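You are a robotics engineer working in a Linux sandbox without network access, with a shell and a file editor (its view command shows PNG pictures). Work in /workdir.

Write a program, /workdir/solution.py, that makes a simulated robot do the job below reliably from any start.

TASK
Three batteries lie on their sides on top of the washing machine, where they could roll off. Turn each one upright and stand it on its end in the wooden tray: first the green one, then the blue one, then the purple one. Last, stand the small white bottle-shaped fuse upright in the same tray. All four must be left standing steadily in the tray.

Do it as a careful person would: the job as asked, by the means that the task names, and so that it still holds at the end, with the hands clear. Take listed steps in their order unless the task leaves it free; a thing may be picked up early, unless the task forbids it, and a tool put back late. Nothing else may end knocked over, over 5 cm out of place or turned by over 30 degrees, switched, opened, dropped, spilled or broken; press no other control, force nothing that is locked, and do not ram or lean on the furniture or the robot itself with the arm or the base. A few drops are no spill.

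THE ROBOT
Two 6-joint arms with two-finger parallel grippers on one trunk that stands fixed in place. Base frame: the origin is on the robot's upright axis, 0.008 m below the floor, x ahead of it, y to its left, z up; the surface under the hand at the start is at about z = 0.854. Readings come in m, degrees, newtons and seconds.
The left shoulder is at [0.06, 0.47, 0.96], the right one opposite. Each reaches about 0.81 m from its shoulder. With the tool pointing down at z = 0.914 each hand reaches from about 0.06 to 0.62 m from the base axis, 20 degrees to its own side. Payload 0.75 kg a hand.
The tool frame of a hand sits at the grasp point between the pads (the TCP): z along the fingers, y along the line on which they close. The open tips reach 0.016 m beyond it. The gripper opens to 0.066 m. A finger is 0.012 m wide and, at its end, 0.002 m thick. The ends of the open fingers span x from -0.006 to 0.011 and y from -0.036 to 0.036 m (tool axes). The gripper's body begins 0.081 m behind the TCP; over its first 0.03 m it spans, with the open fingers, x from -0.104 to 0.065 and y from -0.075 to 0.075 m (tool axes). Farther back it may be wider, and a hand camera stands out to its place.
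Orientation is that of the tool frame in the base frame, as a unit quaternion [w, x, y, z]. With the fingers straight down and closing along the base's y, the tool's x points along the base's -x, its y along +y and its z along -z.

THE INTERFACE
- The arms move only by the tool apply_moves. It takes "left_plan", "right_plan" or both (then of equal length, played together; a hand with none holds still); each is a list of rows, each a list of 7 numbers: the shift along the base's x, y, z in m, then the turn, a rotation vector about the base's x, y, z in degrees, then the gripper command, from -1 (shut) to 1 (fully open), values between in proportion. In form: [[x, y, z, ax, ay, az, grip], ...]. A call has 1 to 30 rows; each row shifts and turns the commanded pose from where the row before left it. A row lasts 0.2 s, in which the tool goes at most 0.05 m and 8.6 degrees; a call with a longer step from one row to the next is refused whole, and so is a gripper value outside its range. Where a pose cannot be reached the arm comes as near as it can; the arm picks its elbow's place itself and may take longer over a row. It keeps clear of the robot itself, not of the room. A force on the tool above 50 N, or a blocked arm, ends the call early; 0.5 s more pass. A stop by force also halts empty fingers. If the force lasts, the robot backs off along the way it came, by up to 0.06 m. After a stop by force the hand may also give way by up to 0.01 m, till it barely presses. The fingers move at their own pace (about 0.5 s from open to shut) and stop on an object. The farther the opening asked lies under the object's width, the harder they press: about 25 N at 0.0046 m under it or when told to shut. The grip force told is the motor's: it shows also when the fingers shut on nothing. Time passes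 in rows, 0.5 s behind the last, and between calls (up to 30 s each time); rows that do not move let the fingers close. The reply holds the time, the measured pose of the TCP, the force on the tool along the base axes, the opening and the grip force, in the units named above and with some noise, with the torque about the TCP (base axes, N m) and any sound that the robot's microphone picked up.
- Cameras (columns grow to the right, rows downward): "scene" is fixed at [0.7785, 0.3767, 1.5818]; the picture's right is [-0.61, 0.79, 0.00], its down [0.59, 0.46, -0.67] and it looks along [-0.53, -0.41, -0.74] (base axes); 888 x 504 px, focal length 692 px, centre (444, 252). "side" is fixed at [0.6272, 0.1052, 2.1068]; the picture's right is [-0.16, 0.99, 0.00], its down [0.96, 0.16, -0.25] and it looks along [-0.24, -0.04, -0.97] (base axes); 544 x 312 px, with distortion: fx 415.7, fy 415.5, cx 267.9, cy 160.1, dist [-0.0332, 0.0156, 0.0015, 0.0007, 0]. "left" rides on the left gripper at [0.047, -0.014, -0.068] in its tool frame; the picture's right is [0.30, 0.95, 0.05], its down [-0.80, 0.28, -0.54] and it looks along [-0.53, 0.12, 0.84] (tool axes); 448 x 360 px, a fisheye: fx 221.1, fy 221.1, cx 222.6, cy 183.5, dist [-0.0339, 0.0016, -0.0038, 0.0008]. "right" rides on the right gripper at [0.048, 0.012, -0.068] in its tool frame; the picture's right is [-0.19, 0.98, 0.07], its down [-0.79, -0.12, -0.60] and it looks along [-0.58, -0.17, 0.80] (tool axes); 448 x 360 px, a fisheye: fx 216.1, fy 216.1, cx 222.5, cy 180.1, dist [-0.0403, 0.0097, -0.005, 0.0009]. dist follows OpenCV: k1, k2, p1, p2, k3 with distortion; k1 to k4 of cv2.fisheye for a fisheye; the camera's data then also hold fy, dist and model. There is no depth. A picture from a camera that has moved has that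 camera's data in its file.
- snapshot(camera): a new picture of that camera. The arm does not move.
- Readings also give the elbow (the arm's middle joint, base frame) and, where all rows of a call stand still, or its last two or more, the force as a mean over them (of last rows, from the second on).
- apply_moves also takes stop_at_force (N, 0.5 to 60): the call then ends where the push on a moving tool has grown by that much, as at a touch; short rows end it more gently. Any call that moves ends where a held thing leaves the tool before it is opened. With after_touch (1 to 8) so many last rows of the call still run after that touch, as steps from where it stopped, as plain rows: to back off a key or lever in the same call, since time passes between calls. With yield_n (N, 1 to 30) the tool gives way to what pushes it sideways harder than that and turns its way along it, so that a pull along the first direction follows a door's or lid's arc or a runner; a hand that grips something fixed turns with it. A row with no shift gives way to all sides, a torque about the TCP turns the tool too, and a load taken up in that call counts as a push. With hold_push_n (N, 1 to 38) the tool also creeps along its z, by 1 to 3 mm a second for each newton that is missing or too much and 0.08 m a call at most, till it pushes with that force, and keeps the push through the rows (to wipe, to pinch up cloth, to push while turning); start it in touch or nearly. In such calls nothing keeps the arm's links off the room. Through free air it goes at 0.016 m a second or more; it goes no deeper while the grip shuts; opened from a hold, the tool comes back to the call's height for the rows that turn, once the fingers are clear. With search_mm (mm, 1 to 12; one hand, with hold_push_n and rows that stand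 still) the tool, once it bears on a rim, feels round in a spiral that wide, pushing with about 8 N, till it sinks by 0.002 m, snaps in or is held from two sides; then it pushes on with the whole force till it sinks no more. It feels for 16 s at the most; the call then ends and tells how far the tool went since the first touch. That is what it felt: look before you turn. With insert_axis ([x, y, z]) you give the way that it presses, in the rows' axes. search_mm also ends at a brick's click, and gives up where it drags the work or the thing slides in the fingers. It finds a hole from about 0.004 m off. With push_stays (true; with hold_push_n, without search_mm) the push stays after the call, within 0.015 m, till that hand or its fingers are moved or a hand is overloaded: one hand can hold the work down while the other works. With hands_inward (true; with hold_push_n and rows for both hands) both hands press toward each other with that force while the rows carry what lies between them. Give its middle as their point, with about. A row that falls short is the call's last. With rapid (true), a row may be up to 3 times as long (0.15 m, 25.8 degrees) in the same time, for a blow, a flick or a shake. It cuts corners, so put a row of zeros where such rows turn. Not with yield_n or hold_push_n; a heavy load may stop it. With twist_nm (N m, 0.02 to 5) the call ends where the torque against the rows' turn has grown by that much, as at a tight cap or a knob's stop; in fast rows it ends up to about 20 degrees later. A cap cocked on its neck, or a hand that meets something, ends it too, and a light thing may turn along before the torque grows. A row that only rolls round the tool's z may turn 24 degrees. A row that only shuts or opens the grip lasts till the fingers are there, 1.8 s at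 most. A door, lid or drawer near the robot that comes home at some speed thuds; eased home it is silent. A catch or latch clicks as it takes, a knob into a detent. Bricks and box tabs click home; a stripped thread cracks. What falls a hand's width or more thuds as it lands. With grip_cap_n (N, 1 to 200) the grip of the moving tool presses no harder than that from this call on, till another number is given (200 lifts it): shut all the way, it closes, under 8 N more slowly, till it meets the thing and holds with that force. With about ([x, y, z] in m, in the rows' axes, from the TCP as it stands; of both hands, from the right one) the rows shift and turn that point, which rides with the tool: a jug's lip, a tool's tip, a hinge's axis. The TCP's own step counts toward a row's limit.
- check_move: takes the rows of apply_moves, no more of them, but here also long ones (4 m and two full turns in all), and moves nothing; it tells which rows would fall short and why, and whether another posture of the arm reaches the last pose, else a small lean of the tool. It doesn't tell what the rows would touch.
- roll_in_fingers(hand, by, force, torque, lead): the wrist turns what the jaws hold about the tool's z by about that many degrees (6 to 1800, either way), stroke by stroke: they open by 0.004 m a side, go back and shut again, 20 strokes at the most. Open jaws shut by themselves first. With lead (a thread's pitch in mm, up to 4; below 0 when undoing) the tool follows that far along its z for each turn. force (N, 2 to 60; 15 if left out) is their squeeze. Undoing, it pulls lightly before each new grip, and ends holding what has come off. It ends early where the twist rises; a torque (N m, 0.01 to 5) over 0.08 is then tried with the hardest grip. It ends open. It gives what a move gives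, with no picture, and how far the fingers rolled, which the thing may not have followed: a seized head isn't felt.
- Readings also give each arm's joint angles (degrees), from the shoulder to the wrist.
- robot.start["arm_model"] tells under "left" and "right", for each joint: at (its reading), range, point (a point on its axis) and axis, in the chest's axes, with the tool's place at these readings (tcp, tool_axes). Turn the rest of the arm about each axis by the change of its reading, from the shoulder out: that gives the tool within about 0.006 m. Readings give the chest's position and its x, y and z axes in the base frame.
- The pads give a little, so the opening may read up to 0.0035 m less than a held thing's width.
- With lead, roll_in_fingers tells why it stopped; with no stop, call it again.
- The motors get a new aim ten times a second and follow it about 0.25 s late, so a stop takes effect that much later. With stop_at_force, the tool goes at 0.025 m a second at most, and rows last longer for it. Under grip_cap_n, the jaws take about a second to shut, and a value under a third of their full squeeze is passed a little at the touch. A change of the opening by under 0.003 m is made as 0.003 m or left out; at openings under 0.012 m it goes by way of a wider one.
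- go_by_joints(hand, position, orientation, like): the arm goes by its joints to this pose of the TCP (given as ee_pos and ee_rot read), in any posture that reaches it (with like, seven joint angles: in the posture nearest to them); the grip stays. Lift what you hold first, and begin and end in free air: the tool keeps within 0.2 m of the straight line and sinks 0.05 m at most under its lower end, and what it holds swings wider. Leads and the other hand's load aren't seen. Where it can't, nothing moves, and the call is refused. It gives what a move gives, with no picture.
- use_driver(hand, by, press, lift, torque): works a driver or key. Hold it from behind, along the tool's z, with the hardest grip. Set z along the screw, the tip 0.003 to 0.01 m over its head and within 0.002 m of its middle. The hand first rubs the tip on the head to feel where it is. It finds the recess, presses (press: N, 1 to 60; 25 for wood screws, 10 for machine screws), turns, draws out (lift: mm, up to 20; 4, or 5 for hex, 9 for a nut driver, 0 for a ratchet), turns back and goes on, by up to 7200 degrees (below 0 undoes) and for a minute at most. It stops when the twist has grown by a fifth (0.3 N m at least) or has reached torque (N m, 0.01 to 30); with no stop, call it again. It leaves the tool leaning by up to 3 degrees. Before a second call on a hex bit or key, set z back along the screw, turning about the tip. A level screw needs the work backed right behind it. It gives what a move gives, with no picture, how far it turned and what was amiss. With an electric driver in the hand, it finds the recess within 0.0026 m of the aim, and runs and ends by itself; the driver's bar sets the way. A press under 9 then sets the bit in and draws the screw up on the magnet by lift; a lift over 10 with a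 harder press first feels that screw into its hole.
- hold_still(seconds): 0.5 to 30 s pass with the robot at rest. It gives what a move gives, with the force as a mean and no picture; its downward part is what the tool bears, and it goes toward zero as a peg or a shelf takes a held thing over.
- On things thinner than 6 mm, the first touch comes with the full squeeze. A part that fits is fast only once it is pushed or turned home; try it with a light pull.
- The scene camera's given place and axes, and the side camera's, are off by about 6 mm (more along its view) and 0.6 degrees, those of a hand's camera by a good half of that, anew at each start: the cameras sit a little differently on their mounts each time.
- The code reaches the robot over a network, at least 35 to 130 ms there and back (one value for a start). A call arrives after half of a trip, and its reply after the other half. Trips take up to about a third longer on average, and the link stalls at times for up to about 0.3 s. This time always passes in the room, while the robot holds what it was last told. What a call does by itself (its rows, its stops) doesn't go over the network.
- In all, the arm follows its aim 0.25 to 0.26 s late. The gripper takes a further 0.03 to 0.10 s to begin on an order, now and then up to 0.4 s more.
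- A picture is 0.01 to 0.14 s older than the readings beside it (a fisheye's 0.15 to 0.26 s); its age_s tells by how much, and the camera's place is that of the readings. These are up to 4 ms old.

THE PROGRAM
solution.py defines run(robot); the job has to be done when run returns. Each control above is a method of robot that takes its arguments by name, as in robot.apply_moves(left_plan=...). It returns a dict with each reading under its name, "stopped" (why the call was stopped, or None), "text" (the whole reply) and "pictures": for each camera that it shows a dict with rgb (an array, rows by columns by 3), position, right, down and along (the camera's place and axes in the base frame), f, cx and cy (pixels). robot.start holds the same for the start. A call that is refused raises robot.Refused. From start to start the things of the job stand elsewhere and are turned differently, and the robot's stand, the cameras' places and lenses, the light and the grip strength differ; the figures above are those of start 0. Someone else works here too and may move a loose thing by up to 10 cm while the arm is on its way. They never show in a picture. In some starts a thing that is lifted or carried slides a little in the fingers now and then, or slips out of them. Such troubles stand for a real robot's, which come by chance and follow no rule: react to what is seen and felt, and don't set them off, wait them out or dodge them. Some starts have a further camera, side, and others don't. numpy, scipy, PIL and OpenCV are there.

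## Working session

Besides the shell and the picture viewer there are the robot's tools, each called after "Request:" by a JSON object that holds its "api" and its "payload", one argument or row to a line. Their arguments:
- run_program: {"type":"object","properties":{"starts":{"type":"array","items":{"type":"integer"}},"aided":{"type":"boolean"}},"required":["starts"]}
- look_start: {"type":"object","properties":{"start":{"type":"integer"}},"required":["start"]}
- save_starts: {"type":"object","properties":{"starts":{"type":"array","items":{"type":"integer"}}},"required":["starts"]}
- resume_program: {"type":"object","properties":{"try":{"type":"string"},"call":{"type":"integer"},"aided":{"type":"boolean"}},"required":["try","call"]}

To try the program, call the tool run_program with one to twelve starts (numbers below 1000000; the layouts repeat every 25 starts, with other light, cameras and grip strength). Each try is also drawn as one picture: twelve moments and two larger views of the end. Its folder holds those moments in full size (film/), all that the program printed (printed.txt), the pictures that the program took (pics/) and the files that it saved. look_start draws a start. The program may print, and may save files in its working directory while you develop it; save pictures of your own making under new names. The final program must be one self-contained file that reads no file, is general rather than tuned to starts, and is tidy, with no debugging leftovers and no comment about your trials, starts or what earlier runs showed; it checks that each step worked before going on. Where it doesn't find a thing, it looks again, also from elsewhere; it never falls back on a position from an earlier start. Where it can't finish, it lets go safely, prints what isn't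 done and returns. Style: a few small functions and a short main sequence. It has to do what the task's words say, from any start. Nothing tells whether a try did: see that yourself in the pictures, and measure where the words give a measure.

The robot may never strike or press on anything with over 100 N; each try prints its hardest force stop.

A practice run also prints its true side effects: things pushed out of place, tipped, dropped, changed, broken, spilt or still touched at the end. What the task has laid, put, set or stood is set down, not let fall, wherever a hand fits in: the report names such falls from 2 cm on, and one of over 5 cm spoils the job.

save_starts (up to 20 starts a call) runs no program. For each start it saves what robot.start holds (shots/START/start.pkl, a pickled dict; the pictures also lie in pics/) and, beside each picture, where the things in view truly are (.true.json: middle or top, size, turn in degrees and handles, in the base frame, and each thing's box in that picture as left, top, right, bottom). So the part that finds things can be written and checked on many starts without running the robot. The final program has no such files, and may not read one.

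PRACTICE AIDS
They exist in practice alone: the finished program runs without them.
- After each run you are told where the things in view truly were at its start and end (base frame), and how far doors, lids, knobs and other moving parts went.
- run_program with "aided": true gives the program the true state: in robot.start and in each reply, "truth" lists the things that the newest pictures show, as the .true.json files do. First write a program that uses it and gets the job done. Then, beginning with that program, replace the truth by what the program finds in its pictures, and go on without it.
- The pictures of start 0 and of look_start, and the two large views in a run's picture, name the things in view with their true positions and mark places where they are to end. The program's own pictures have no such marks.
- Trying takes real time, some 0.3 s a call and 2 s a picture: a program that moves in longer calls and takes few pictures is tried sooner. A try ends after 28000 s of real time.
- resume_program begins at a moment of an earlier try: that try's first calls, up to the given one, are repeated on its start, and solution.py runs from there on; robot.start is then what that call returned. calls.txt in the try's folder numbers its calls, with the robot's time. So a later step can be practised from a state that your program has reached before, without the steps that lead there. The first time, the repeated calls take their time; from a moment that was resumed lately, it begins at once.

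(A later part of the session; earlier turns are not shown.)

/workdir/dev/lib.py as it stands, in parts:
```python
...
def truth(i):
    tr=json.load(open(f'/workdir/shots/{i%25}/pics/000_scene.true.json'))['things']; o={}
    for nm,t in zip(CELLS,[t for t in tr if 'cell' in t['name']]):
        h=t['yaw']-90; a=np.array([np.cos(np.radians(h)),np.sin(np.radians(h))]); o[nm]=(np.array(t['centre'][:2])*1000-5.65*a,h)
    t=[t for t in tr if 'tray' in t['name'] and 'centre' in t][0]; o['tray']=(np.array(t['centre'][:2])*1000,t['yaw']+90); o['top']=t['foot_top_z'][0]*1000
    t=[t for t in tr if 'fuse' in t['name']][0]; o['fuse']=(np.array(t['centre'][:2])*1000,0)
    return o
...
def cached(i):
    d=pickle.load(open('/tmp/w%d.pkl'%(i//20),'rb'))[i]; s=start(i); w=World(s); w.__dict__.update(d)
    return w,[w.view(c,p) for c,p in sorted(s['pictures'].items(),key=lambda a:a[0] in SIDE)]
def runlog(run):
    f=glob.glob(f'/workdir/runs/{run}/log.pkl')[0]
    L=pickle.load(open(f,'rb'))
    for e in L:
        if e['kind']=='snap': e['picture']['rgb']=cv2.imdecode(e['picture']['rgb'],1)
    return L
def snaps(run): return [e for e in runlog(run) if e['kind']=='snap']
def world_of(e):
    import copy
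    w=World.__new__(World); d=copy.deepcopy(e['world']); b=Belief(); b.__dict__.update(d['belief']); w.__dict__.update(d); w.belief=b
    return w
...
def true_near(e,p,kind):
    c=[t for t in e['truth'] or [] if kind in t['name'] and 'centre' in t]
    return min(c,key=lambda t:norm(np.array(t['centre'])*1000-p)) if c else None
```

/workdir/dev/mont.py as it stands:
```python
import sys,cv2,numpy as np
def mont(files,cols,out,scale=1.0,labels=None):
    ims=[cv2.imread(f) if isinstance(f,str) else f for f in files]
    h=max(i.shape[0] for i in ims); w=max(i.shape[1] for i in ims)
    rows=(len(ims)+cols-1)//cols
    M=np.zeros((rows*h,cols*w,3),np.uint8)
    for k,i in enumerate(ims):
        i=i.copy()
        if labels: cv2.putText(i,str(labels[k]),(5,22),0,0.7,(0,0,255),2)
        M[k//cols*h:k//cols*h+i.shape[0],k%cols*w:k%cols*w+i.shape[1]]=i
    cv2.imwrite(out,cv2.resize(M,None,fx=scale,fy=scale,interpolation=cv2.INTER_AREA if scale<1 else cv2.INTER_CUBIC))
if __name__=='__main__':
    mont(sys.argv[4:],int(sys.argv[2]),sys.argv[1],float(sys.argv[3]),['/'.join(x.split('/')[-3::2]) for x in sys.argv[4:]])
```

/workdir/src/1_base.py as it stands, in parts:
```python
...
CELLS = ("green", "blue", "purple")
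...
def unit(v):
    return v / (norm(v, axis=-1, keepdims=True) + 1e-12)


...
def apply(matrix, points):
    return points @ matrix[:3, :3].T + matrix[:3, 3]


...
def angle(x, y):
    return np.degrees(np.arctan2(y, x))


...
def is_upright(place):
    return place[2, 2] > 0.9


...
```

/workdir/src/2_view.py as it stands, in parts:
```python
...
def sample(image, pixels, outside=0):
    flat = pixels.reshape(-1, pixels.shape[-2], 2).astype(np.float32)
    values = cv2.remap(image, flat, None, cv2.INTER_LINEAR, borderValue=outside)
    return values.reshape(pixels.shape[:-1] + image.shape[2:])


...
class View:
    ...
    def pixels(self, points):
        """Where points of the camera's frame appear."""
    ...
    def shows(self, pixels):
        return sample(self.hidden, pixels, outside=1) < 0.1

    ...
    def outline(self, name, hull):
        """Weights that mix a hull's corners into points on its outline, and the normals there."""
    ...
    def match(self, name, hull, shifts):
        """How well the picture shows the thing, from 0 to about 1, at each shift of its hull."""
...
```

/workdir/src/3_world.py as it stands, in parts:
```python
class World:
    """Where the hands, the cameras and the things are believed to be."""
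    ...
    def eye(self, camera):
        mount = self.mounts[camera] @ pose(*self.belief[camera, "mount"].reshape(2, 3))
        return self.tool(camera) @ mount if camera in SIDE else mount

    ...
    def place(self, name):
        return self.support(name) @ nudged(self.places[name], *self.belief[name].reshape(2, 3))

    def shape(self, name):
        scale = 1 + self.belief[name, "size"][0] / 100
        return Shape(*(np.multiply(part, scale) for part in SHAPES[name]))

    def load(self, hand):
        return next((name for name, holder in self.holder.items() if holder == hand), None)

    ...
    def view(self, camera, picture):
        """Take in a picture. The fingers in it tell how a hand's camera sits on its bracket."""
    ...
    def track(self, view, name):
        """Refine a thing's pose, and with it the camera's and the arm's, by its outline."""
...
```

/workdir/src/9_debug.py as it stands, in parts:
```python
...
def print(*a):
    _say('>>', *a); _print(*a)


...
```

View /workdir/runs/010_start13/film.png

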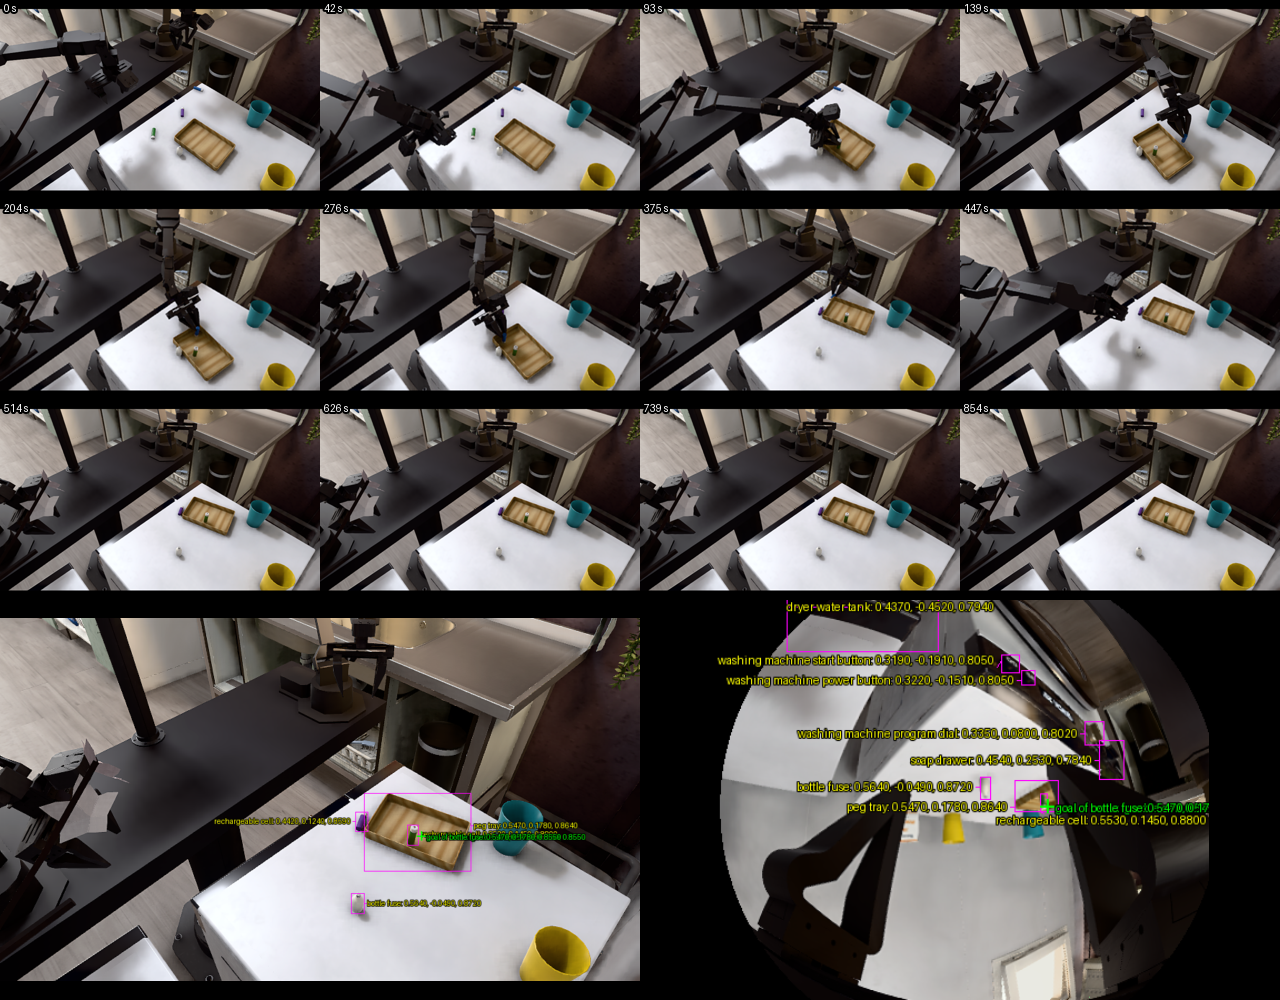

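```bash
cd /workdir; cat dev/t12.py; cat dev/show.py; python3 dev/t12.py 010_start11 010_start12 010_start13 2>&1 | cut -c1-170 | head -70
```

```text
from lib import *
for run in sys.argv[1:]:
    S=snaps(run)
    for i,e in enumerate(S):
        w=world_of(e); h=e['camera']
        if h in SIDE and w.load(h):
            n=w.load(h); v=w.view(h,e['picture']); o=[]
            for k in range(2):
                p=apply(w.place(n),np.array([0,0,5.8])); t=true_near(e,p,'fuse' if n=='fuse' else 'cell'); tr=true_near(e,p,'tray')
                if t and tr: o.append(p-np.array(t['centre'])*1000-(w.place('tray')[:3,3]+[0,0,12.4]-np.array(tr['centre'])*1000))
                w.track(v,'tray')
            print(run[-2:],i,n[0],e['where'][-5:],w.joints(h)[[1,2,4]],*o,t and (t['tilt'],round(1000*(t['foot_top_z'][0]-tr['foot_top_z'][0])-4) if tr else None))
from lib import *
# show.py run cols scale idx...
S=snaps(sys.argv[1]); I=list(map(int,sys.argv[4:])); ims=[]
for i in I:
    e=S[i]; w=world_of(e); v=w.view(e['camera'],e['picture']); ims.append(overlay(w,v,e['picture']['rgb'],float(sys.argv[3])))
mont(ims,int(sys.argv[2]),'/workdir/pics/a.png',1,I)
11 20 g _load [ 18.2 118.6  63.6] [  0.9   0.1  -0.3] [  0.9   0.1  -0.3] (1, -4)
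11 21 g _load [ 43.8  60.6  40.1] [  0.5  -0.8   1.1] [ -0.0  -0.6   0.1] (88, 31)
11 22 g _load [ 45.7  62.8  36.4] [  0.9   0.4  -0.3] [  0.7   0.1  -0.2] (89, 6)
11 23 g _down [ 45.8  63.8  35.0] [  1.3   0.1  -0.9] [  1.2   0.1  -0.9] (90, 1)
11 30 b _load [ 18.7 111.0  20.4] [ -0.8   0.6  -0.2] [ -0.2  -0.1   0.6] (0, -4)
11 31 b _load [ 32.8  85.3  30.9] [ -0.2  -1.0   2.5] [ -0.2  -0.9   2.0] (86, 29)
11 32 b _load [ 35.1  88.1  29.1] [ -0.3  -1.2   0.3] [ -0.3  -0.8  -0.3] (88, 5)
11 35 b urvey [ 34.6  88.0  29.9] [  1.3  -3.1   6.1] [  1.2  -3.0   6.0] (86, 2)
11 37 b _load [ 34.6  88.0  29.9] [  1.5  -2.9   4.9] [  1.5  -2.9   4.9] (86, 2)
11 38 b _load [ 55.4  45.4  77.2] [  1.5   1.9  11.2] [  1.3   1.2  11.2] (90, 26)
11 39 b _load [ 54.6  51.9  72.3] [  1.4   1.5   9.4] [  1.3   1.6   9.0] (90, 0)
11 42 b urvey [ 54.9  50.7  73.3] [  0.8   1.9   6.7] [  0.6   2.0   6.6] (88, -1)
11 44 b _load [ 54.9  50.7  73.3] [  1.3   1.9   6.5] [  1.3   1.9   6.5] (88, -1)
11 45 b _load [ 32.4  86.2  32.5] [  0.7  -1.9   0.6] [  0.8  -1.8   0.2] (88, 32)
11 46 b _load [ 34.7  88.4  29.0] [  0.7  -1.7  -0.4] [  0.5  -1.5  -0.8] (88, 4)
11 47 b _down [ 35.6  88.3  29.0] [  0.3  -1.9  -0.3] [  0.4  -1.9  -0.2] (89, 0)
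11 54 p _load [ 13.3 126.8  32.2] [ -1.2   0.1  -0.2] [ -1.2   0.1  -0.2] (0, -4)
11 55 p _load [ 30.4  84.1  40.9] [ -0.0  -0.7   0.5] [ -0.0  -0.7   0.5] (86, 29)
11 56 p _load [ 31.4  89.1  34.0] [ -0.5  -2.3   0.4] [ -0.5  -1.9  -0.0] (89, 5)
11 57 p _down [ 32.2  88.6  34.1] [  0.2  -2.5   0.0] [  0.2  -2.5   0.2] (88, 0)
11 64 f _load [ 35.9  77.5  48.2] [  0.8   0.0  -0.6] [  0.6   0.1  -1.0] (0, -4)
11 65 f _load [ 49.1  45.5  63.3] [ -1.0  -0.6  -1.2] [ -0.7  -0.8  -0.3] (2, 34)
11 66 f _load [ 48.0  52.9  55.3] [ -0.3  -0.9  -1.0] [ -0.6  -0.9  -1.0] (0, 7)
11 67 f _down [ 48.6  53.0  54.8] [ -1.3  -1.5  -0.4] [ -1.2  -1.5  -0.5] (1, 0)
12 20 g _load [ 19.2 107.8  54.4] [ -1.2   0.0  -0.2] [ -1.2   0.0  -0.2] (0, -4)
12 21 g _load [ 42.5  68.0  24.3] [ -1.0  -0.3   0.8] [ -1.4  -0.2  -0.2] (86, 33)
12 22 g _load [ 44.6  70.8  22.7] [ -1.6   0.3   0.3] [ -1.8   0.1  -0.2] (87, 4)
12 23 g _down [ 45.6  70.1  22.0] [ -2.0  -0.2   0.3] [ -1.9  -0.2   0.6] (88, 0)
12 30 b _load [ 39.2  72.2  96.0] [  0.1  -1.0  -0.3] [  0.1  -1.0  -0.3] (0, -4)
12 31 b _load [ 39.9  72.1  43.0] [ -1.8  -0.6   0.0] [ -1.1  -0.9   0.6] (88, 35)
12 32 b _load [ 41.2  75.5  40.7] [ -0.6  -0.7  -0.1] [ -0.3  -0.6   0.1] (88, 7)
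12 35 b urvey [ 41.0  76.2  41.3] [  0.3  -1.6   6.5] [  0.6  -1.4   6.3] (88, 2)
12 37 b _load [ 41.0  76.2  41.3] [  0.6  -1.4   6.2] [  0.6  -1.4   6.2] (88, 2)
12 38 b _load [ 52.6  48.9  68.6] [  0.7  -1.0   6.7] [  0.3  -0.9   6.2] (90, 33)
12 39 b _load [ 52.8  54.1  63.8] [ -1.8  -1.2   1.0] [ -1.9  -1.3   0.7] (90, 5)
12 40 b _down [ 53.1  54.7  63.2] [ -1.9  -1.5   0.5] [ -1.9  -1.5   0.7] (90, 0)
12 47 p _load [ 34.1  87.3  20.6] [ -0.3  -1.5  -0.2] [ -0.2  -1.0  -0.1] (0, -4)
12 48 p _load [ 34.3  75.3  50.3] [  0.1  -1.5   0.1] [  0.5  -1.7   0.5] (87, 29)
12 49 p _load [ 35.7  79.8  45.6] [ -0.3  -1.9   0.0] [ -0.4  -1.7   0.1] (90, 5)
12 50 p _down [ 36.6  79.3  45.2] [ -0.5  -2.7   1.6] [ -0.4  -2.6   1.6] (90, 0)
12 58 f _load [ 40.8  73.7  40.2] [  0.9  -0.5   0.4] [  1.1  -0.7  -0.3] (0, -4)
12 59 f _load [ 57.8  33.8  59.9] [  2.8   0.3   1.8] [  1.8  -0.1   0.3] (3, 30)
12 60 f _load [ 55.8  40.6  54.7] [  1.1  -0.8  -0.5] [  0.9  -0.8  -0.5] (3, 12)
12 61 f _down [ 56.4  42.2  52.9] [  1.0  -0.5  -0.9] [  1.1  -0.3  -0.6] (2, 0)
13 20 g _load [ 52.3  52.2  83.1] [  2.9  -0.3  -0.3] [  2.1   0.2  -0.7] (1, -4)
13 21 g _load [ 56.3  36.8  41.3] [  4.0   1.7   0.4] [  3.5   1.1  -1.2] (88, 34)
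13 22 g _load [ 55.9  44.5  33.1] [  3.1   1.6  -1.2] [  3.1   1.7  -1.0] (91, 6)
13 23 g _down [ 56.1  44.4  33.0] [  3.5   0.6   0.3] [  3.3   0.8   0.1] (91, 3)
13 30 b _load [  8.0 132.8  37.3] [-12.5  -3.8  -0.2] [-12.3  -4.2   0.2] (0, -4)
13 31 b _load [ 54.4  40.0  45.1] [ 14.0 -31.3  12.9] [ 14.0 -31.3  12.9] (87, 12)
13 34 b urvey [ 54.6  37.7  46.7] [ 13.1 -32.0  13.1] [ 13.1 -32.0  13.1] (87, 23)
13 36 b _load [ 54.6  37.7  46.7] [  2.0  -2.5  10.7] [  1.9  -2.5  10.8] (87, 23)
13 37 b _load [ 50.6  48.7  44.0] [  2.7  -1.8  12.2] [  2.3  -1.8  12.5] (92, 18)
13 38 b _load [ 50.7  52.3  40.3] [  4.3  -1.3  11.8] [  4.1  -0.8  11.1] (90, 0)
13 41 b urvey [ 49.4  55.8  38.4] [  5.1  -1.0   9.9] [  4.9  -0.7   9.5] (91, 0)
13 43 b _load [ 49.4  55.8  38.4] [  4.4  -0.4   9.4] [  4.3  -0.4   9.5] (91, 0)
13 44 b _load [ 38.2  75.9  35.4] [  4.2  -0.7  11.3] [  4.1  -0.8  11.2] (92, 8)
13 45 b _load [ 39.0  77.5  33.8] [  5.4  -2.6  11.3] [  5.2  -2.2  11.0] (91, 0)
13 48 b urvey [ 38.8  78.3  33.4] [  6.9  -1.6  10.3] [  6.5  -1.1  10.0] (90, 0)
13 50 b _load [ 38.8  78.3  33.4] [  5.4  -1.7  10.0] [  5.3  -1.7  10.0] (90, 0)
13 51 b _load [ 38.7  76.9  35.7] [  5.7  -1.4  11.2] [  5.6  -1.5  11.3] (89, 3)
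13 52 b _load [ 39.5  78.2  33.9] [  4.9  -2.1  11.9] [  4.6  -2.0  11.4] (92, 0)
13 55 b urvey [ 38.9  79.6  33.5] [  6.9  -2.4  10.8] [  6.6  -1.8  10.6] (90, 0)
13 57 b _load [ 38.9  79.6  33.5] [  5.9  -1.3  10.7] [  5.9  -1.3  10.7] (90, 0)
13 58 b _load [ 38.8  76.9  35.4] [  6.2  -1.5  11.0] [  6.1  -1.3  10.6] (88, 7)
13 59 b _load [ 39.9  79.1  33.6] [  5.4  -1.3  10.9] [  5.4  -1.3  11.1] (91, 0)
13 62 b urvey [ 39.5  79.0  34.0] [  5.9  -2.5  10.0] [  5.9  -2.2   9.8] (90, 0)
13 64 b _load [ 39.5  79.0  34.0] [  6.0  -2.3   9.7] [  6.0  -2.3   9.7] (90, 0)
13 65 b _load [ 39.0  78.2  34.4] [  5.7  -2.0  11.6] [  5.7  -2.0  11.7] (89, 4)
13 66 b _load [ 39.8  79.2  33.6] [  5.7  -2.1  11.5] [  5.8  -1.8  11.3] (91, 0)
```

```bash
cd /workdir; cat dev/lib.py; sed -n 84,121p runs/010_start13/trace.txt | cut -c1-170
```

```text
import sys,glob,pickle,json,types,os
import numpy as np, cv2
sys.path.insert(0,'/workdir/dev')
from mont import mont
np.set_printoptions(precision=2,suppress=True,linewidth=200,formatter={'float':lambda x:'%5.1f'%x})
src=''.join(open(f).read() for f in sorted(glob.glob('/workdir/src/[0-8]*.py')))
open('/tmp/sol.py','w').write(src+'\nHOOKS={}\ndef DEBUG(k,l):\n    if k in HOOKS: HOOKS[k](l)\n')
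sys.path.insert(0,'/tmp')
import sol
from sol import *
def truth(i):
    tr=json.load(open(f'/workdir/shots/{i%25}/pics/000_scene.true.json'))['things']; o={}
    for nm,t in zip(CELLS,[t for t in tr if 'cell' in t['name']]):
        h=t['yaw']-90; a=np.array([np.cos(np.radians(h)),np.sin(np.radians(h))]); o[nm]=(np.array(t['centre'][:2])*1000-5.65*a,h)
    t=[t for t in tr if 'tray' in t['name'] and 'centre' in t][0]; o['tray']=(np.array(t['centre'][:2])*1000,t['yaw']+90); o['top']=t['foot_top_z'][0]*1000
    t=[t for t in tr if 'fuse' in t['name']][0]; o['fuse']=(np.array(t['centre'][:2])*1000,0)
    return o
def start(i): return pickle.load(open(f'/workdir/shots/{i}/start.pkl','rb'))
def starts(): return sorted(int(x) for x in os.listdir('/workdir/shots'))
def cached(i):
    d=pickle.load(open('/tmp/w%d.pkl'%(i//20),'rb'))[i]; s=start(i); w=World(s); w.__dict__.update(d)
    return w,[w.view(c,p) for c,p in sorted(s['pictures'].items(),key=lambda a:a[0] in SIDE)]
def runlog(run):
    f=glob.glob(f'/workdir/runs/{run}/log.pkl')[0]
    L=pickle.load(open(f,'rb'))
    for e in L:
        if e['kind']=='snap': e['picture']['rgb']=cv2.imdecode(e['picture']['rgb'],1)
    return L
def snaps(run): return [e for e in runlog(run) if e['kind']=='snap']
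def world_of(e):
    import copy
    w=World.__new__(World); d=copy.deepcopy(e['world']); b=Belief(); b.__dict__.update(d['belief']); w.__dict__.update(d); w.belief=b
    return w
def overlay(w,v,rgb,k=2):
    im=cv2.resize(rgb[...,::-1],None,fx=k,fy=k,interpolation=cv2.INTER_CUBIC)
    for n in w.places:
        hull=apply(inv(w.eye(v.camera))@w.place(n),w.shape(n).hull)
        for p in v.pixels(v.outline(n,hull)[0]@hull):
            if abs(p).max()<2000: cv2.circle(im,tuple(np.int32((p+.5)*k*8-4).tolist()),8,(0,0,255),-1,cv2.LINE_AA,3)
    return im
def true_near(e,p,kind):
    c=[t for t in e['truth'] or [] if kind in t['name'] and 'centre' in t]
    return min(c,key=lambda t:norm(np.array(t['centre'])*1000-p)) if c else None
MOVE blue left cost 9 tilt -42 -> [610.0 80.0]T
    travel level max 162
    pick/travel l rows 20 err [-0.1 0.4 -2.2] [1.0 1.2 0.2]
#28 t=118 left pick fin 27/29 blu 37/37
    pick/settle l rows 5 err [-1.0 1.5 1.2] [-0.0 0.2 0.3]
    pick/settle l rows 1 err [0.5 0.5 -1.2] [-0.0 -0.3 0.0]
    pick/settle l rows 2 err [-0.1 -0.3 2.5] [-0.5 -0.2 0.1]
#29 t=125 left pick blu 37/39
    pick/settle l rows 5 err [1.4 -1.0 -1.3] [0.0 -0.0 -0.3]
    pick/settle l rows 2 err [1.1 0.6 2.5] [0.2 -0.2 0.2]
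    gap 13.3
#30 t=130 left check_load blu 26/28
    in hand [9.1 0.2 22.3] pivot -132.1 skew -0.6 gap 13.3 at [413.6 293.4 857.7] tilt 89.8
    travel level max 43
    set_down/travel l rows 25 err [-2.0 2.2 -8.5] [2.3 2.7 0.9]
#31 t=137 left set_down/check_load blu 30/30
    in hand [9.0 0.2 22.9] pivot -131.9 skew -0.6 gap 13.3 at [667.2 82.1 899.3] tilt 3.8 tra 8/80 tra 13/76
>> Setback: the tray isn't where it was seen before
    recover/rise_to l rows 3 err [1.7 -1.5 4.8] [-0.3 -0.2 0.1]
#32 t=139 scene survey
#33 t=139 side survey
#34 t=139 left survey
#35 t=139 right survey fin 32/35 fin 26/28 tra 144/156 tra 112/135 tra 59/75 tra 152/160 gre 0/48 gre 0/48 gre 0/48 gre 40/48(+1.56) pur 48/48(+1.54) pur 2/15 fus 40/44 f
SURVEY top 851.2 tray [618.2 21.2] 166U s0.0 green [653.3 29.9] 46 s0.3 blue [666.9 80.9] -33U s3.3 purple [456.7 119.0] 126 s7.2 fuse [565.0 -42.6] 163U s0.0 missing [] 
   offsets [-0.1 -0.4 0.7 0.1 -1.4 1.3] [-0.4 -0.2 0.4 2.3 -2.0 0.7] sizes [-1.5 0.7 -0.4 -0.7 0.0]
#36 t=139 left check_load blu 30/30
    in hand [8.9 0.2 23.3] pivot -131.4 skew -0.8 gap 13.3 at [667.2 80.7 907.3] tilt 4.7
    travel level max 43
    set_down/travel l rows 3 err [1.3 -1.0 -4.9] [0.5 -0.5 -0.3]
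#37 t=144 left set_down/check_load blu 30/30
    in hand [8.6 0.2 23.9] pivot -130.9 skew -0.8 gap 13.3 at [627.6 49.3 903.9] tilt 0.7 tra 82/101
    set_down/settle l rows 7 err [-0.3 -0.3 4.8] [-0.1 -0.4 -0.5]
    set_down/settle l rows 2 err [-0.1 0.2 4.8] [-0.4 -0.1 0.4]
    set_down/settle l rows 2 err [0.7 -0.3 4.7] [-0.1 -0.6 -0.1]
#38 t=149 left set_down/check_load blu 31/31
    in hand [8.8 0.1 23.8] pivot -128.4 skew -0.8 gap 13.3 at [626.5 49.8 885.6] tilt 1.9 tra 58/75
    set_down/settle l rows 9 err [4.1 -0.9 13.1] [-0.4 -1.1 -0.1]
    set_down/settle l rows 8 err [2.1 -0.3 12.2] [-0.9 -1.5 -0.4]
```

```bash
cd /workdir; cat > dev/zoom.py <<'E'
from lib import *
# zoom.py name cols RUN:idx ...   raw crops round a thing
name=sys.argv[1]; ims=[]; C={}
for a in sys.argv[3:]:
    r,i=a.split(':'); 
    if r not in C: C[r]=snaps(r)
    e=C[r][int(i)]; w=world_of(e); v=w.view(e['camera'],e['picture'])
    if name not in w.places: w=world_of(C[r][6]); w.reading=world_of(e).reading
    c=(inv(w.eye(v.camera))@w.place(name))[:3,3]; p=v.pixels(c); h=max(14,int(45*v.focal/norm(c))); k=130/h
    M=np.array([[k,0,130-k*p[0]],[0,k,130-k*p[1]]]); im=cv2.warpAffine(np.ascontiguousarray(e['picture']['rgb'][...,::-1]),M,(260,260),flags=cv2.INTER_CUBIC)
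    im=np.uint8(255*(im/255)**float(os.environ.get('G',1)))
    hull=apply(inv(w.eye(v.camera))@w.place(name),w.shape(name).hull)
    for q in v.pixels(v.outline(name,hull)[0]@hull)[::2]: cv2.circle(im,tuple(np.int32((M[:,:2]@q+M[:,2])*8).tolist()),6,(0,0,255),-1,cv2.LINE_AA,3)
    ims.append(im)
mont(ims,int(sys.argv[2]),'/workdir/pics/a.png',1,[a[9:] for a in sys.argv[3:]])
E
grep -E "blu [0-9/]*\(" runs/010_start13/trace.txt | sed -E 's/^(#[0-9]+ t=[0-9]+ [a-z]+).*(blu [0-9/]*\([^)]*\)).*/\1 \2/' | head -14
G=0.7 python3 dev/zoom.py blue 5 010_start13:{0,1,14,15,28,29,30,31} 010_start11:{30,31,32,38} 010_start12:{30,31,32}
```

```text
#3 t=6 right blu 38/47(+0.95)
#17 t=64 right blu 38/47(+1.07)
#27 t=110 right blu 38/47(+1.13)
#106 t=331 right blu 38/48(-0.95)
#107 t=339 left blu 43/48(-1.30)
#108 t=345 left blu 42/47(-1.63)
#112 t=356 right blu 47/48(+1.06)
#113 t=364 left blu 48/48(+1.58)
#114 t=370 left blu 48/48(+1.23)
```

View /workdir/pics/a.png

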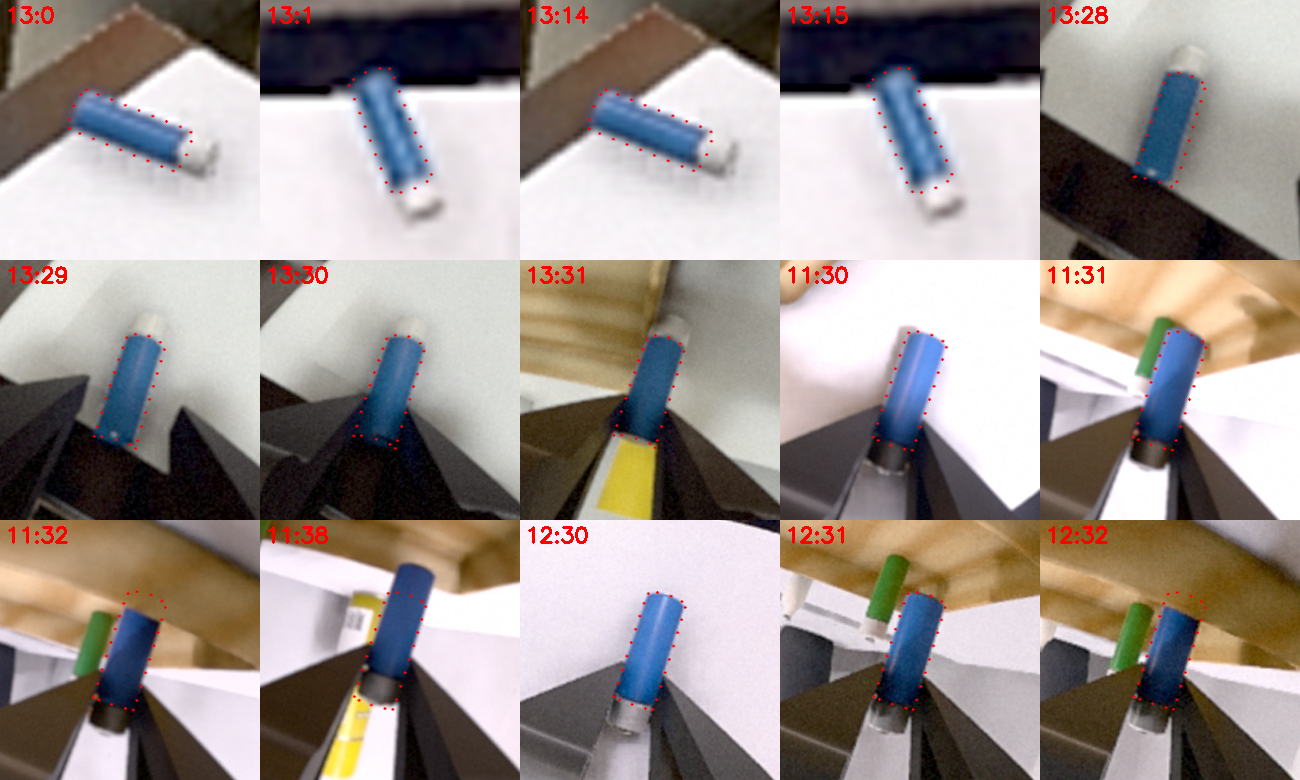

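```bash
cd /workdir; cat > dev/inhand.py <<'E'
import sys,re,glob,numpy as np
for f in sorted(sum([glob.glob('/workdir/runs/%s/trace.txt'%a) for a in sys.argv[1:]],[])):
    o=[];cur=None
    for l in open(f):
        if l.startswith('MOVE'): cur=[l.split()[1][0],[]]; o.append(cur)
        m=re.match(r'\s+in hand \[(.*?)\] pivot (\S+) skew (\S+)',l)
        if m: cur[1].append([*map(float,m[1].split()),float(m[2])])
    print(f.split('/')[-2],' '.join('%s(%.0f,%.0f)'%(n,np.linalg.norm(np.array(v)[:,:3]-v[0][:3],axis=1).max(),np.ptp(np.array(v)[:,3])) for n,v in o if v))
E
python3 dev/inhand.py '009*' '010*'
cat > dev/t13.py <<'E'
from lib import *
L=runlog('010_start13')
for e in L:
    if e['kind']=='move' and 143<e['reply']['time']<165:
        r=e['reply']; rows=np.array(list(e['args'].values())[0]); print('%.0f'%r['time'],rows[:,:3].sum(0)*1000,np.array(r['left_ee_pos'])*1000,r['left_wrist_force'])
E
cd dev; python3 t13.py
```

```text
009_start1 g(1,1) g(1,2) b(1,0) p(1,0) f(1,1)
009_start3 g(0,1) g(1,1) b(1,1) b(1,2) p(1,2) p(1,1) f(1,0)
009_start4 g(0,1) b(2,1) p(0,1) p(1,0) f(2,2)
009_start6 g(1,4) g(1,2) b(1,1) p(3,2) f(1,1)
010_start10 g(2,3) b(0,0) b(0,1) p(1,2) f(1,3)
010_start11 g(1,1) b(9,2) p(2,1) f(1,1)
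010_start12 g(1,1) b(6,1) p(2,0) f(1,1)
010_start13 g(0,1) b(10,15) b(1,0)
010_start14 g(0,0) b(0,0) p(1,1) f(1,1)
010_start15 g(1,0) b(1,1) p(2,1) f(1,0)
010_start16 g(1,1) b(0,1) b(2,2) p(1,1) f(0,0)
010_start7 g(0,1) g(1,1) b(1,1) p(0,0) p(1,0) f(1,1)
010_start8 g(1,2) b(1,1) p(0,1) f(1,1)
010_start9 g(1,1) g(1,1) b(0,1) b(0,2) p(3,1) f(0,0)
144 [-44.7 -32.8   3.1] [615.9  53.0 924.9] [20.9, -20.9, -3.2]
146 [ -1.2   4.4 -48.7] [614.2  54.0 906.3] [8.4, -8.9, 5.9]
148 [ -0.3  -1.9  -1.9] [614.3  54.5 906.3] [-15.9, 16.5, 3.4]
149 [  0.6   2.1  -7.8] [615.2  54.0 906.2] [-1.5, 1.2, 8.4]
152 [ -2.8  -1.6 -13.8] [618.1  53.4 905.4] [3.5, -1.7, 13.0]
155 [ -4.5   1.0 -13.5] [616.2  54.1 904.5] [13.0, -11.7, 17.5]
157 [  2.2  -1.4  49.7] [610.7  55.3 904.7] [-4.7, 7.0, -2.0]
161 [-55.6  14.1  18.5] [555.3  69.2 913.5] [14.6, -16.6, -4.7]
164 [ -0.6   1.4 -35.4] [554.0  69.5 905.8] [0.8, -2.3, 4.5]
```

```bash
cd /workdir/dev; ls /tmp/w0.pkl; cat > t14.py <<'E'
from lib import *
R=[]
def feats(w,v,name):
    axis, centre = (inv(w.eye(v.camera)) @ w.place(name))[:3, 2:].T
    across = unit(np.cross(centre, axis))
    sides = np.array([6.8 * np.cross(across, axis), 8.2 * across, -8.2 * across])
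    ends = np.outer([1, -1], [22, 23.5, 25])[..., None] * axis
    px = v.pixels(centre + sides[:, None, None] + ends)
    return dict(shade=sample(v.shade,px).mean(2),shows=v.shows(px).all(2),plain=sample(v.like['plain'],px).mean(2),scale=v.focal/norm(centre),cam=v.camera,toward=axis@unit(centre))
World.weigh_ends=lambda *a:None
def add(w,v,n,h,tag):
    if w.track(v,n):
        f=feats(w,v,n); d=np.cos(np.radians(angle(*w.place(n)[:2,2])-h))
        if abs(d)<.9: return
        if d<0:
            for k in('shade','shows','plain'): f[k]=f[k][:,::-1]
            f['toward']*=-1
        R.append(dict(f,tag=tag+(n,)))
if sys.argv[1]=='s':
  for i in range(40):
    w,V=cached(i); t=truth(i)
    for v in V:
        for n in CELLS:
            if n in w.places: add(w,v,n,t[n][1],(i,v.camera))
for run in sys.argv[2:]:
    for i,e in enumerate(snaps(run)[:70]):
        w=world_of(e)
        if 'tray' not in w.places: continue
        N=[n for n in CELLS if n not in w.holder and not is_upright(w.place(n))]
        if not N: continue
        v=w.view(e['camera'],e['picture'])
        for n in N:
            t=true_near(e,w.place(n)[:3,3],'cell')
            if t and norm(np.array(t['centre'])*1000-w.place(n)[:3,3])<20: add(w,v,n,t['yaw']-90,(run,i,e['where']))
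pickle.dump(R,open('/tmp/pol%s.pkl'%sys.argv[1],'wb')); print(len(R))
E
(python3 t14.py s 009_start{1,3,4,6} 010_start7 & python3 t14.py r 010_start{8,9,10,11,12,13,14,15,16}; wait)
cat > t15.py <<'E'
import pickle,numpy as np,matplotlib; matplotlib.use('Agg')
E
python3 t15.py
```

```text
/tmp/w0.pkl
449
759Traceback (most recent call last):
  File "/workdir/dev/t15.py", line 1, in <module>
    import pickle,numpy as np,matplotlib; matplotlib.use('Agg')
    ^^^^^^^^^^^^^^^^^^^^^^^^^^^^^^^^^^^^
ModuleNotFoundError: No module named 'matplotlib'
```

```bash
cd /workdir/dev; cat > t15.py <<'E'
import pickle,numpy as np
np.set_printoptions(precision=2,suppress=True,linewidth=200)
R=pickle.load(open('/tmp/pols.pkl','rb'))+pickle.load(open('/tmp/polr.pkl','rb'))
def grp(r): return r['cam'] if r['cam'] in('scene','side') else 'hand far' if r['scale']<1 else 'hand near'
for g in('scene','side','hand far','hand near'):
    for k,nm in enumerate(('head','foot')):
        X=np.array([[r['shade'][0,k]-r['shade'][1:,k].min(),r['shade'][0,k],r['plain'][:,k].min()] for r in R if grp(r)==g and r['shows'][:,k].all()])
        ok=X[:,2]>.9
        print(g,nm,len(X),ok.sum(),np.percentile(X[ok,0],[0,2,10,50,90,98,100]),np.percentile(X[ok,1],[0,2,50,98]))
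for r in R:
    c=r['shade'][0]-r['shade'][1:].min(0)
    if r['shows'].all() and c[0]-c[1]<0.03 and r['tag'][1] not in range(15,99): print(r['tag'],r['cam'],'%.1f %.1f'%(r['scale'],r['toward']),r['shade'].T.ravel(),r['plain'].min(0))
E
python3 t15.py
```

```text
scene head 226 217 [-0.05 -0.02  0.12  0.45  0.78  0.83  1.05] [-0.63 -0.4  -0.04  0.16]
scene foot 219 159 [-0.36 -0.14 -0.01  0.04  0.16  0.26  0.4 ] [-0.94 -0.68  0.01  0.14]
side head 228 227 [-0.1  -0.    0.05  0.17  0.37  0.5   0.69] [-0.46 -0.34 -0.03  0.15]
side foot 215 209 [-0.67 -0.36 -0.21 -0.01  0.04  0.1   0.89] [-0.85 -0.48 -0.04  0.14]
hand far head 426 415 [-0.63 -0.16  0.04  0.2   0.48  0.76  1.03] [-0.69 -0.52 -0.02  0.19]
hand far foot 409 262 [-0.64 -0.41 -0.12  0.02  0.12  0.25  0.78] [-0.71 -0.52 -0.04  0.19]
hand near head 204 176 [-0.19  0.02  0.13  0.41  0.75  0.92  0.98] [-1.17 -0.82 -0.07  0.08]
hand near foot 213 171 [-0.51 -0.37 -0.11  0.01  0.13  0.4   0.84] [-1.06 -0.86 -0.07  0.05]
(0, 'side', 'green') side 0.3 0.0 [-0.1  -0.09 -0.01 -0.06 -0.05 -0.  ] [1. 1.]
(13, 'scene', 'blue') scene 0.6 -0.3 [-0.21 -0.22  0.03 -1.36 -1.47 -1.33] [1. 0.]
(14, 'side', 'purple') side 0.3 -0.2 [-0.4  -0.36 -0.19 -0.34 -0.39 -0.31] [1. 1.]
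(14, 'left', 'purple') left 0.5 -0.7 [-0.28 -0.32 -0.15 -0.28 -0.42 -0.3 ] [1. 1.]
(15, 'left', 'purple') left 0.6 0.1 [ 0.07  0.01 -0.08  0.01  0.09 -0.55] [1. 1.]
(16, 'side', 'purple') side 0.3 -0.1 [-0.09 -0.16  0.11  0.02 -0.04  0.09] [1. 1.]
(17, 'left', 'blue') left 0.7 -0.4 [-0.01 -0.   -0.01  0.01  0.01  0.01] [1. 1.]
(18, 'left', 'green') left 0.6 -0.7 [-0.15 -0.14 -0.19 -0.1  -0.14 -0.18] [1. 1.]
(19, 'left', 'purple') left 0.6 -0.6 [-0.2  -0.22 -0.27 -0.35 -0.32 -0.47] [1. 1.]
(24, 'right', 'blue') right 0.6 -0.5 [ 0.02 -0.1   0.   -0.08 -0.19  0.01] [1. 1.]
(24, 'left', 'green') left 0.7 -0.2 [-0.03 -0.03 -0.04 -0.02 -0.01 -0.  ] [1. 1.]
(27, 'side', 'purple') side 0.3 0.1 [-0.14 -0.14  0.02 -0.02 -0.04  0.04] [1. 1.]
(29, 'right', 'blue') right 0.4 -0.5 [-0.18 -0.33 -0.02  0.02 -0.1   0.  ] [1. 1.]
(29, 'left', 'blue') left 0.6 -0.5 [-0.   -0.04 -0.03  0.   -0.01  0.01] [1. 1.]
(34, 'side', 'blue') side 0.3 0.1 [-0.35 -0.25 -0.03 -0.01 -0.    0.01] [1. 1.]
(35, 'side', 'purple') side 0.3 -0.2 [-0.03 -0.22 -0.1  -0.05 -0.95 -0.29] [1.   0.97]
(37, 'scene', 'purple') scene 0.7 -0.3 [-0.22 -0.47  0.12  0.08 -0.15  0.1 ] [1. 1.]
(39, 'left', 'purple') left 0.5 -0.7 [-0.12 -0.09 -0.07 -0.05 -0.07 -0.08] [1. 1.]
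('009_start1', 12, 'calibrate', 'green') right 0.5 -0.1 [-0.37 -0.14  0.01  0.06  0.06  0.07] [1. 1.]
('009_start3', 5, 'calibrate', 'green') left 0.6 -0.0 [-0.29  0.04 -0.21  0.02  0.03  0.01] [1. 1.]
('009_start6', 12, 'calibrate', 'purple') right 0.6 -0.1 [-0.4  -0.21  0.05  0.04  0.04  0.05] [1. 1.]
('010_start8', 12, 'calibrate', 'green') right 0.7 -0.2 [-0.69  0.01 -0.15 -0.14 -1.5  -0.08] [1. 0.]
('010_start8', 12, 'calibrate', 'purple') right 0.9 0.1 [-0.65 -0.49  0.01 -0.02 -0.08  0.02] [1. 1.]
('010_start8', 13, 'calibrate', 'green') right 0.6 -0.3 [-0.37  0.02 -0.49 -0.08 -0.87 -0.46] [1.   0.95]
('010_start9', 12, 'calibrate', 'green') right 0.6 0.8 [-0.02 -0.03 -0.21 -1.4  -0.03 -1.74] [1. 0.]
('010_start10', 4, 'calibrate', 'green') left 1.1 -0.2 [-0.18 -0.5  -0.04 -0.41 -0.81 -0.16] [1. 1.]
('010_start12', 5, 'calibrate', 'purple') left 0.7 -0.4 [-0.5  -0.22  0.04  0.04 -0.06  0.06] [1. 1.]
('010_start12', 12, 'calibrate', 'blue') right 0.6 -0.4 [-0.25 -0.19  0.01  0.02  0.01  0.03] [1. 1.]
('010_start13', 14, 'survey', 'blue') scene 0.6 -0.2 [-0.29 -0.06 -0.27 -1.43 -1.4  -1.58] [1. 0.]
('010_start14', 13, 'calibrate', 'purple') right 0.5 -0.2 [-0.16  0.   -0.29 -0.02 -0.   -0.22] [1. 1.]
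('010_start16', 4, 'calibrate', 'purple') left 1.2 0.3 [-0.4   0.04 -0.2  -0.87 -0.45 -0.66] [1. 1.]
('010_start16', 13, 'calibrate', 'purple') right 0.7 -0.4 [-0.31  0.07 -0.61  0.06  0.05 -0.27] [1. 1.]
```

```bash
cd /workdir/dev; cat > t15.py <<'E'
import pickle,numpy as np,collections
np.set_printoptions(precision=2,suppress=True,linewidth=200)
R=pickle.load(open('/tmp/pols.pkl','rb'))+pickle.load(open('/tmp/polr.pkl','rb'))
def old(r):
    c=r['shade'][0]-r['shade'][1:].min(0)
    return np.tanh((c[0]-c[1])/.15)*r['shows'].all()
def mk(c0,dark,hid,allplain,mixw=0):
    def f(r):
        c=r['shade'][0]-(1-mixw)*r['shade'][1:].min(0)-mixw*r['shade'][1:].max(0)
        e=np.where(r['plain'][0]>.6,np.tanh((c-c0)/.15)*(r['shows'].all(0))*((r['plain'].min(0)>.6) if allplain else 1),np.where(r['shows'][0],dark,hid))
        return e[0]-e[1]
    return f
V=dict(old=old,a=mk(.09,0,0,0),b=mk(.09,-.5,0,0),c=mk(.09,-.5,0,1),d=mk(.09,-.5,-.5,0),e=mk(.09,-1,-.3,0),f=mk(.05,-.5,0,0,.3),g=mk(.12,-1,0,0),h=mk(.09,-.5,-.5,1))
for k,f in V.items():
    A=collections.defaultdict(list)
    for r in R:
        t=r['tag']
        if isinstance(t[0],int) or t[1]<15: A[t[0],t[-1]].append(f(r)*min(r['scale'],1))
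    s=sorted((sum(v),str(t)) for t,v in A.items()); one=np.array([f(r) for r in R])
    print(k,'mean %.2f wrong'%one.mean(),(one<-.2*one.mean()).sum(),(one<-.7*one.mean()).sum(),'near',np.percentile([f(r) for r in R if r['tag'][2]=='pick'],[0,2,10,50]),' '.join('%.2f%s'%(a/one.mean(),b.replace("'",'').replace(' ','')) for a,b in s[:5]))
E
python3 t15.py
```

```text
old mean 0.66 wrong 42 34 near [-1.    0.    0.    0.98] -0.88(15,purple) -0.67(010_start13,blue) -0.51(13,blue) 0.00(009_start3,blue) 0.00(010_start15,purple)
a mean 0.83 wrong 77 34 near [-1.49 -0.11  0.16  1.  ] -1.27(14,purple) -0.22(39,purple) -0.19(13,blue) 0.17(15,purple) 0.31(23,purple)
b mean 0.92 wrong 57 26 near [-1.49 -0.11  0.41  1.16] -0.71(14,purple) -0.20(39,purple) 0.15(15,purple) 0.48(13,blue) 0.64(12,green)
c mean 0.90 wrong 66 33 near [-1.37 -0.8   0.05  1.03] -0.73(14,purple) -0.20(39,purple) 0.16(15,purple) 0.34(30,purple) 0.50(13,blue)
d mean 0.93 wrong 63 21 near [-1.49 -0.11  0.35  1.32] -0.70(14,purple) 0.02(39,purple) 0.42(15,purple) 0.63(010_start8,green) 0.66(13,blue)
e mean 1.02 wrong 60 19 near [-1.49 -0.41  0.39  1.3 ] -0.25(14,purple) -0.06(39,purple) 0.29(15,purple) 0.70(12,green) 0.76(5,purple)
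f mean 0.84 wrong 71 33 near [-1.33 -0.45  0.26  1.08] -0.83(14,purple) -0.23(39,purple) 0.11(15,purple) 0.62(13,blue) 0.69(13,green)
g mean 1.02 wrong 58 24 near [-1.63 -0.28  0.49  1.3 ] -0.27(14,purple) -0.25(39,purple) -0.07(15,purple) 0.42(12,green) 0.72(17,blue)
h mean 0.90 wrong 72 28 near [-1.37 -0.8   0.05  1.17] -0.72(14,purple) 0.02(39,purple) 0.33(30,purple) 0.43(15,purple) 0.62(010_start10,green)
```

```bash
cd /workdir/dev; cat >> t15.py <<'E'
f=V['e']; N=sorted([r for r in R if r['tag'][2]=='pick'],key=f)[:15]
print(' '.join('%s:%d:%s'%(r['tag'][0],r['tag'][1],r['tag'][3]) for r in N),file=open('/tmp/args','w'))
print([round(f(r),1) for r in N])
E
python3 t15.py | tail -1; sed -i "s/    r,i=a.split(':'); /    r,i,name=(a.split(':')+[sys.argv[1]])[:3]/" zoom.py; python3 zoom.py x 5 $(cat /tmp/args)
```

```text
[np.float64(-1.5), np.float64(-1.4), np.float64(-0.9), np.float64(-0.5), np.float64(-0.1), np.float64(0.0), np.float64(0.0), np.float64(0.0), np.float64(0.2), np.float64(0.2), np.float64(0.2), np.float64(0.3), np.float64(0.3), np.float64(0.3), np.float64(0.3)]
```

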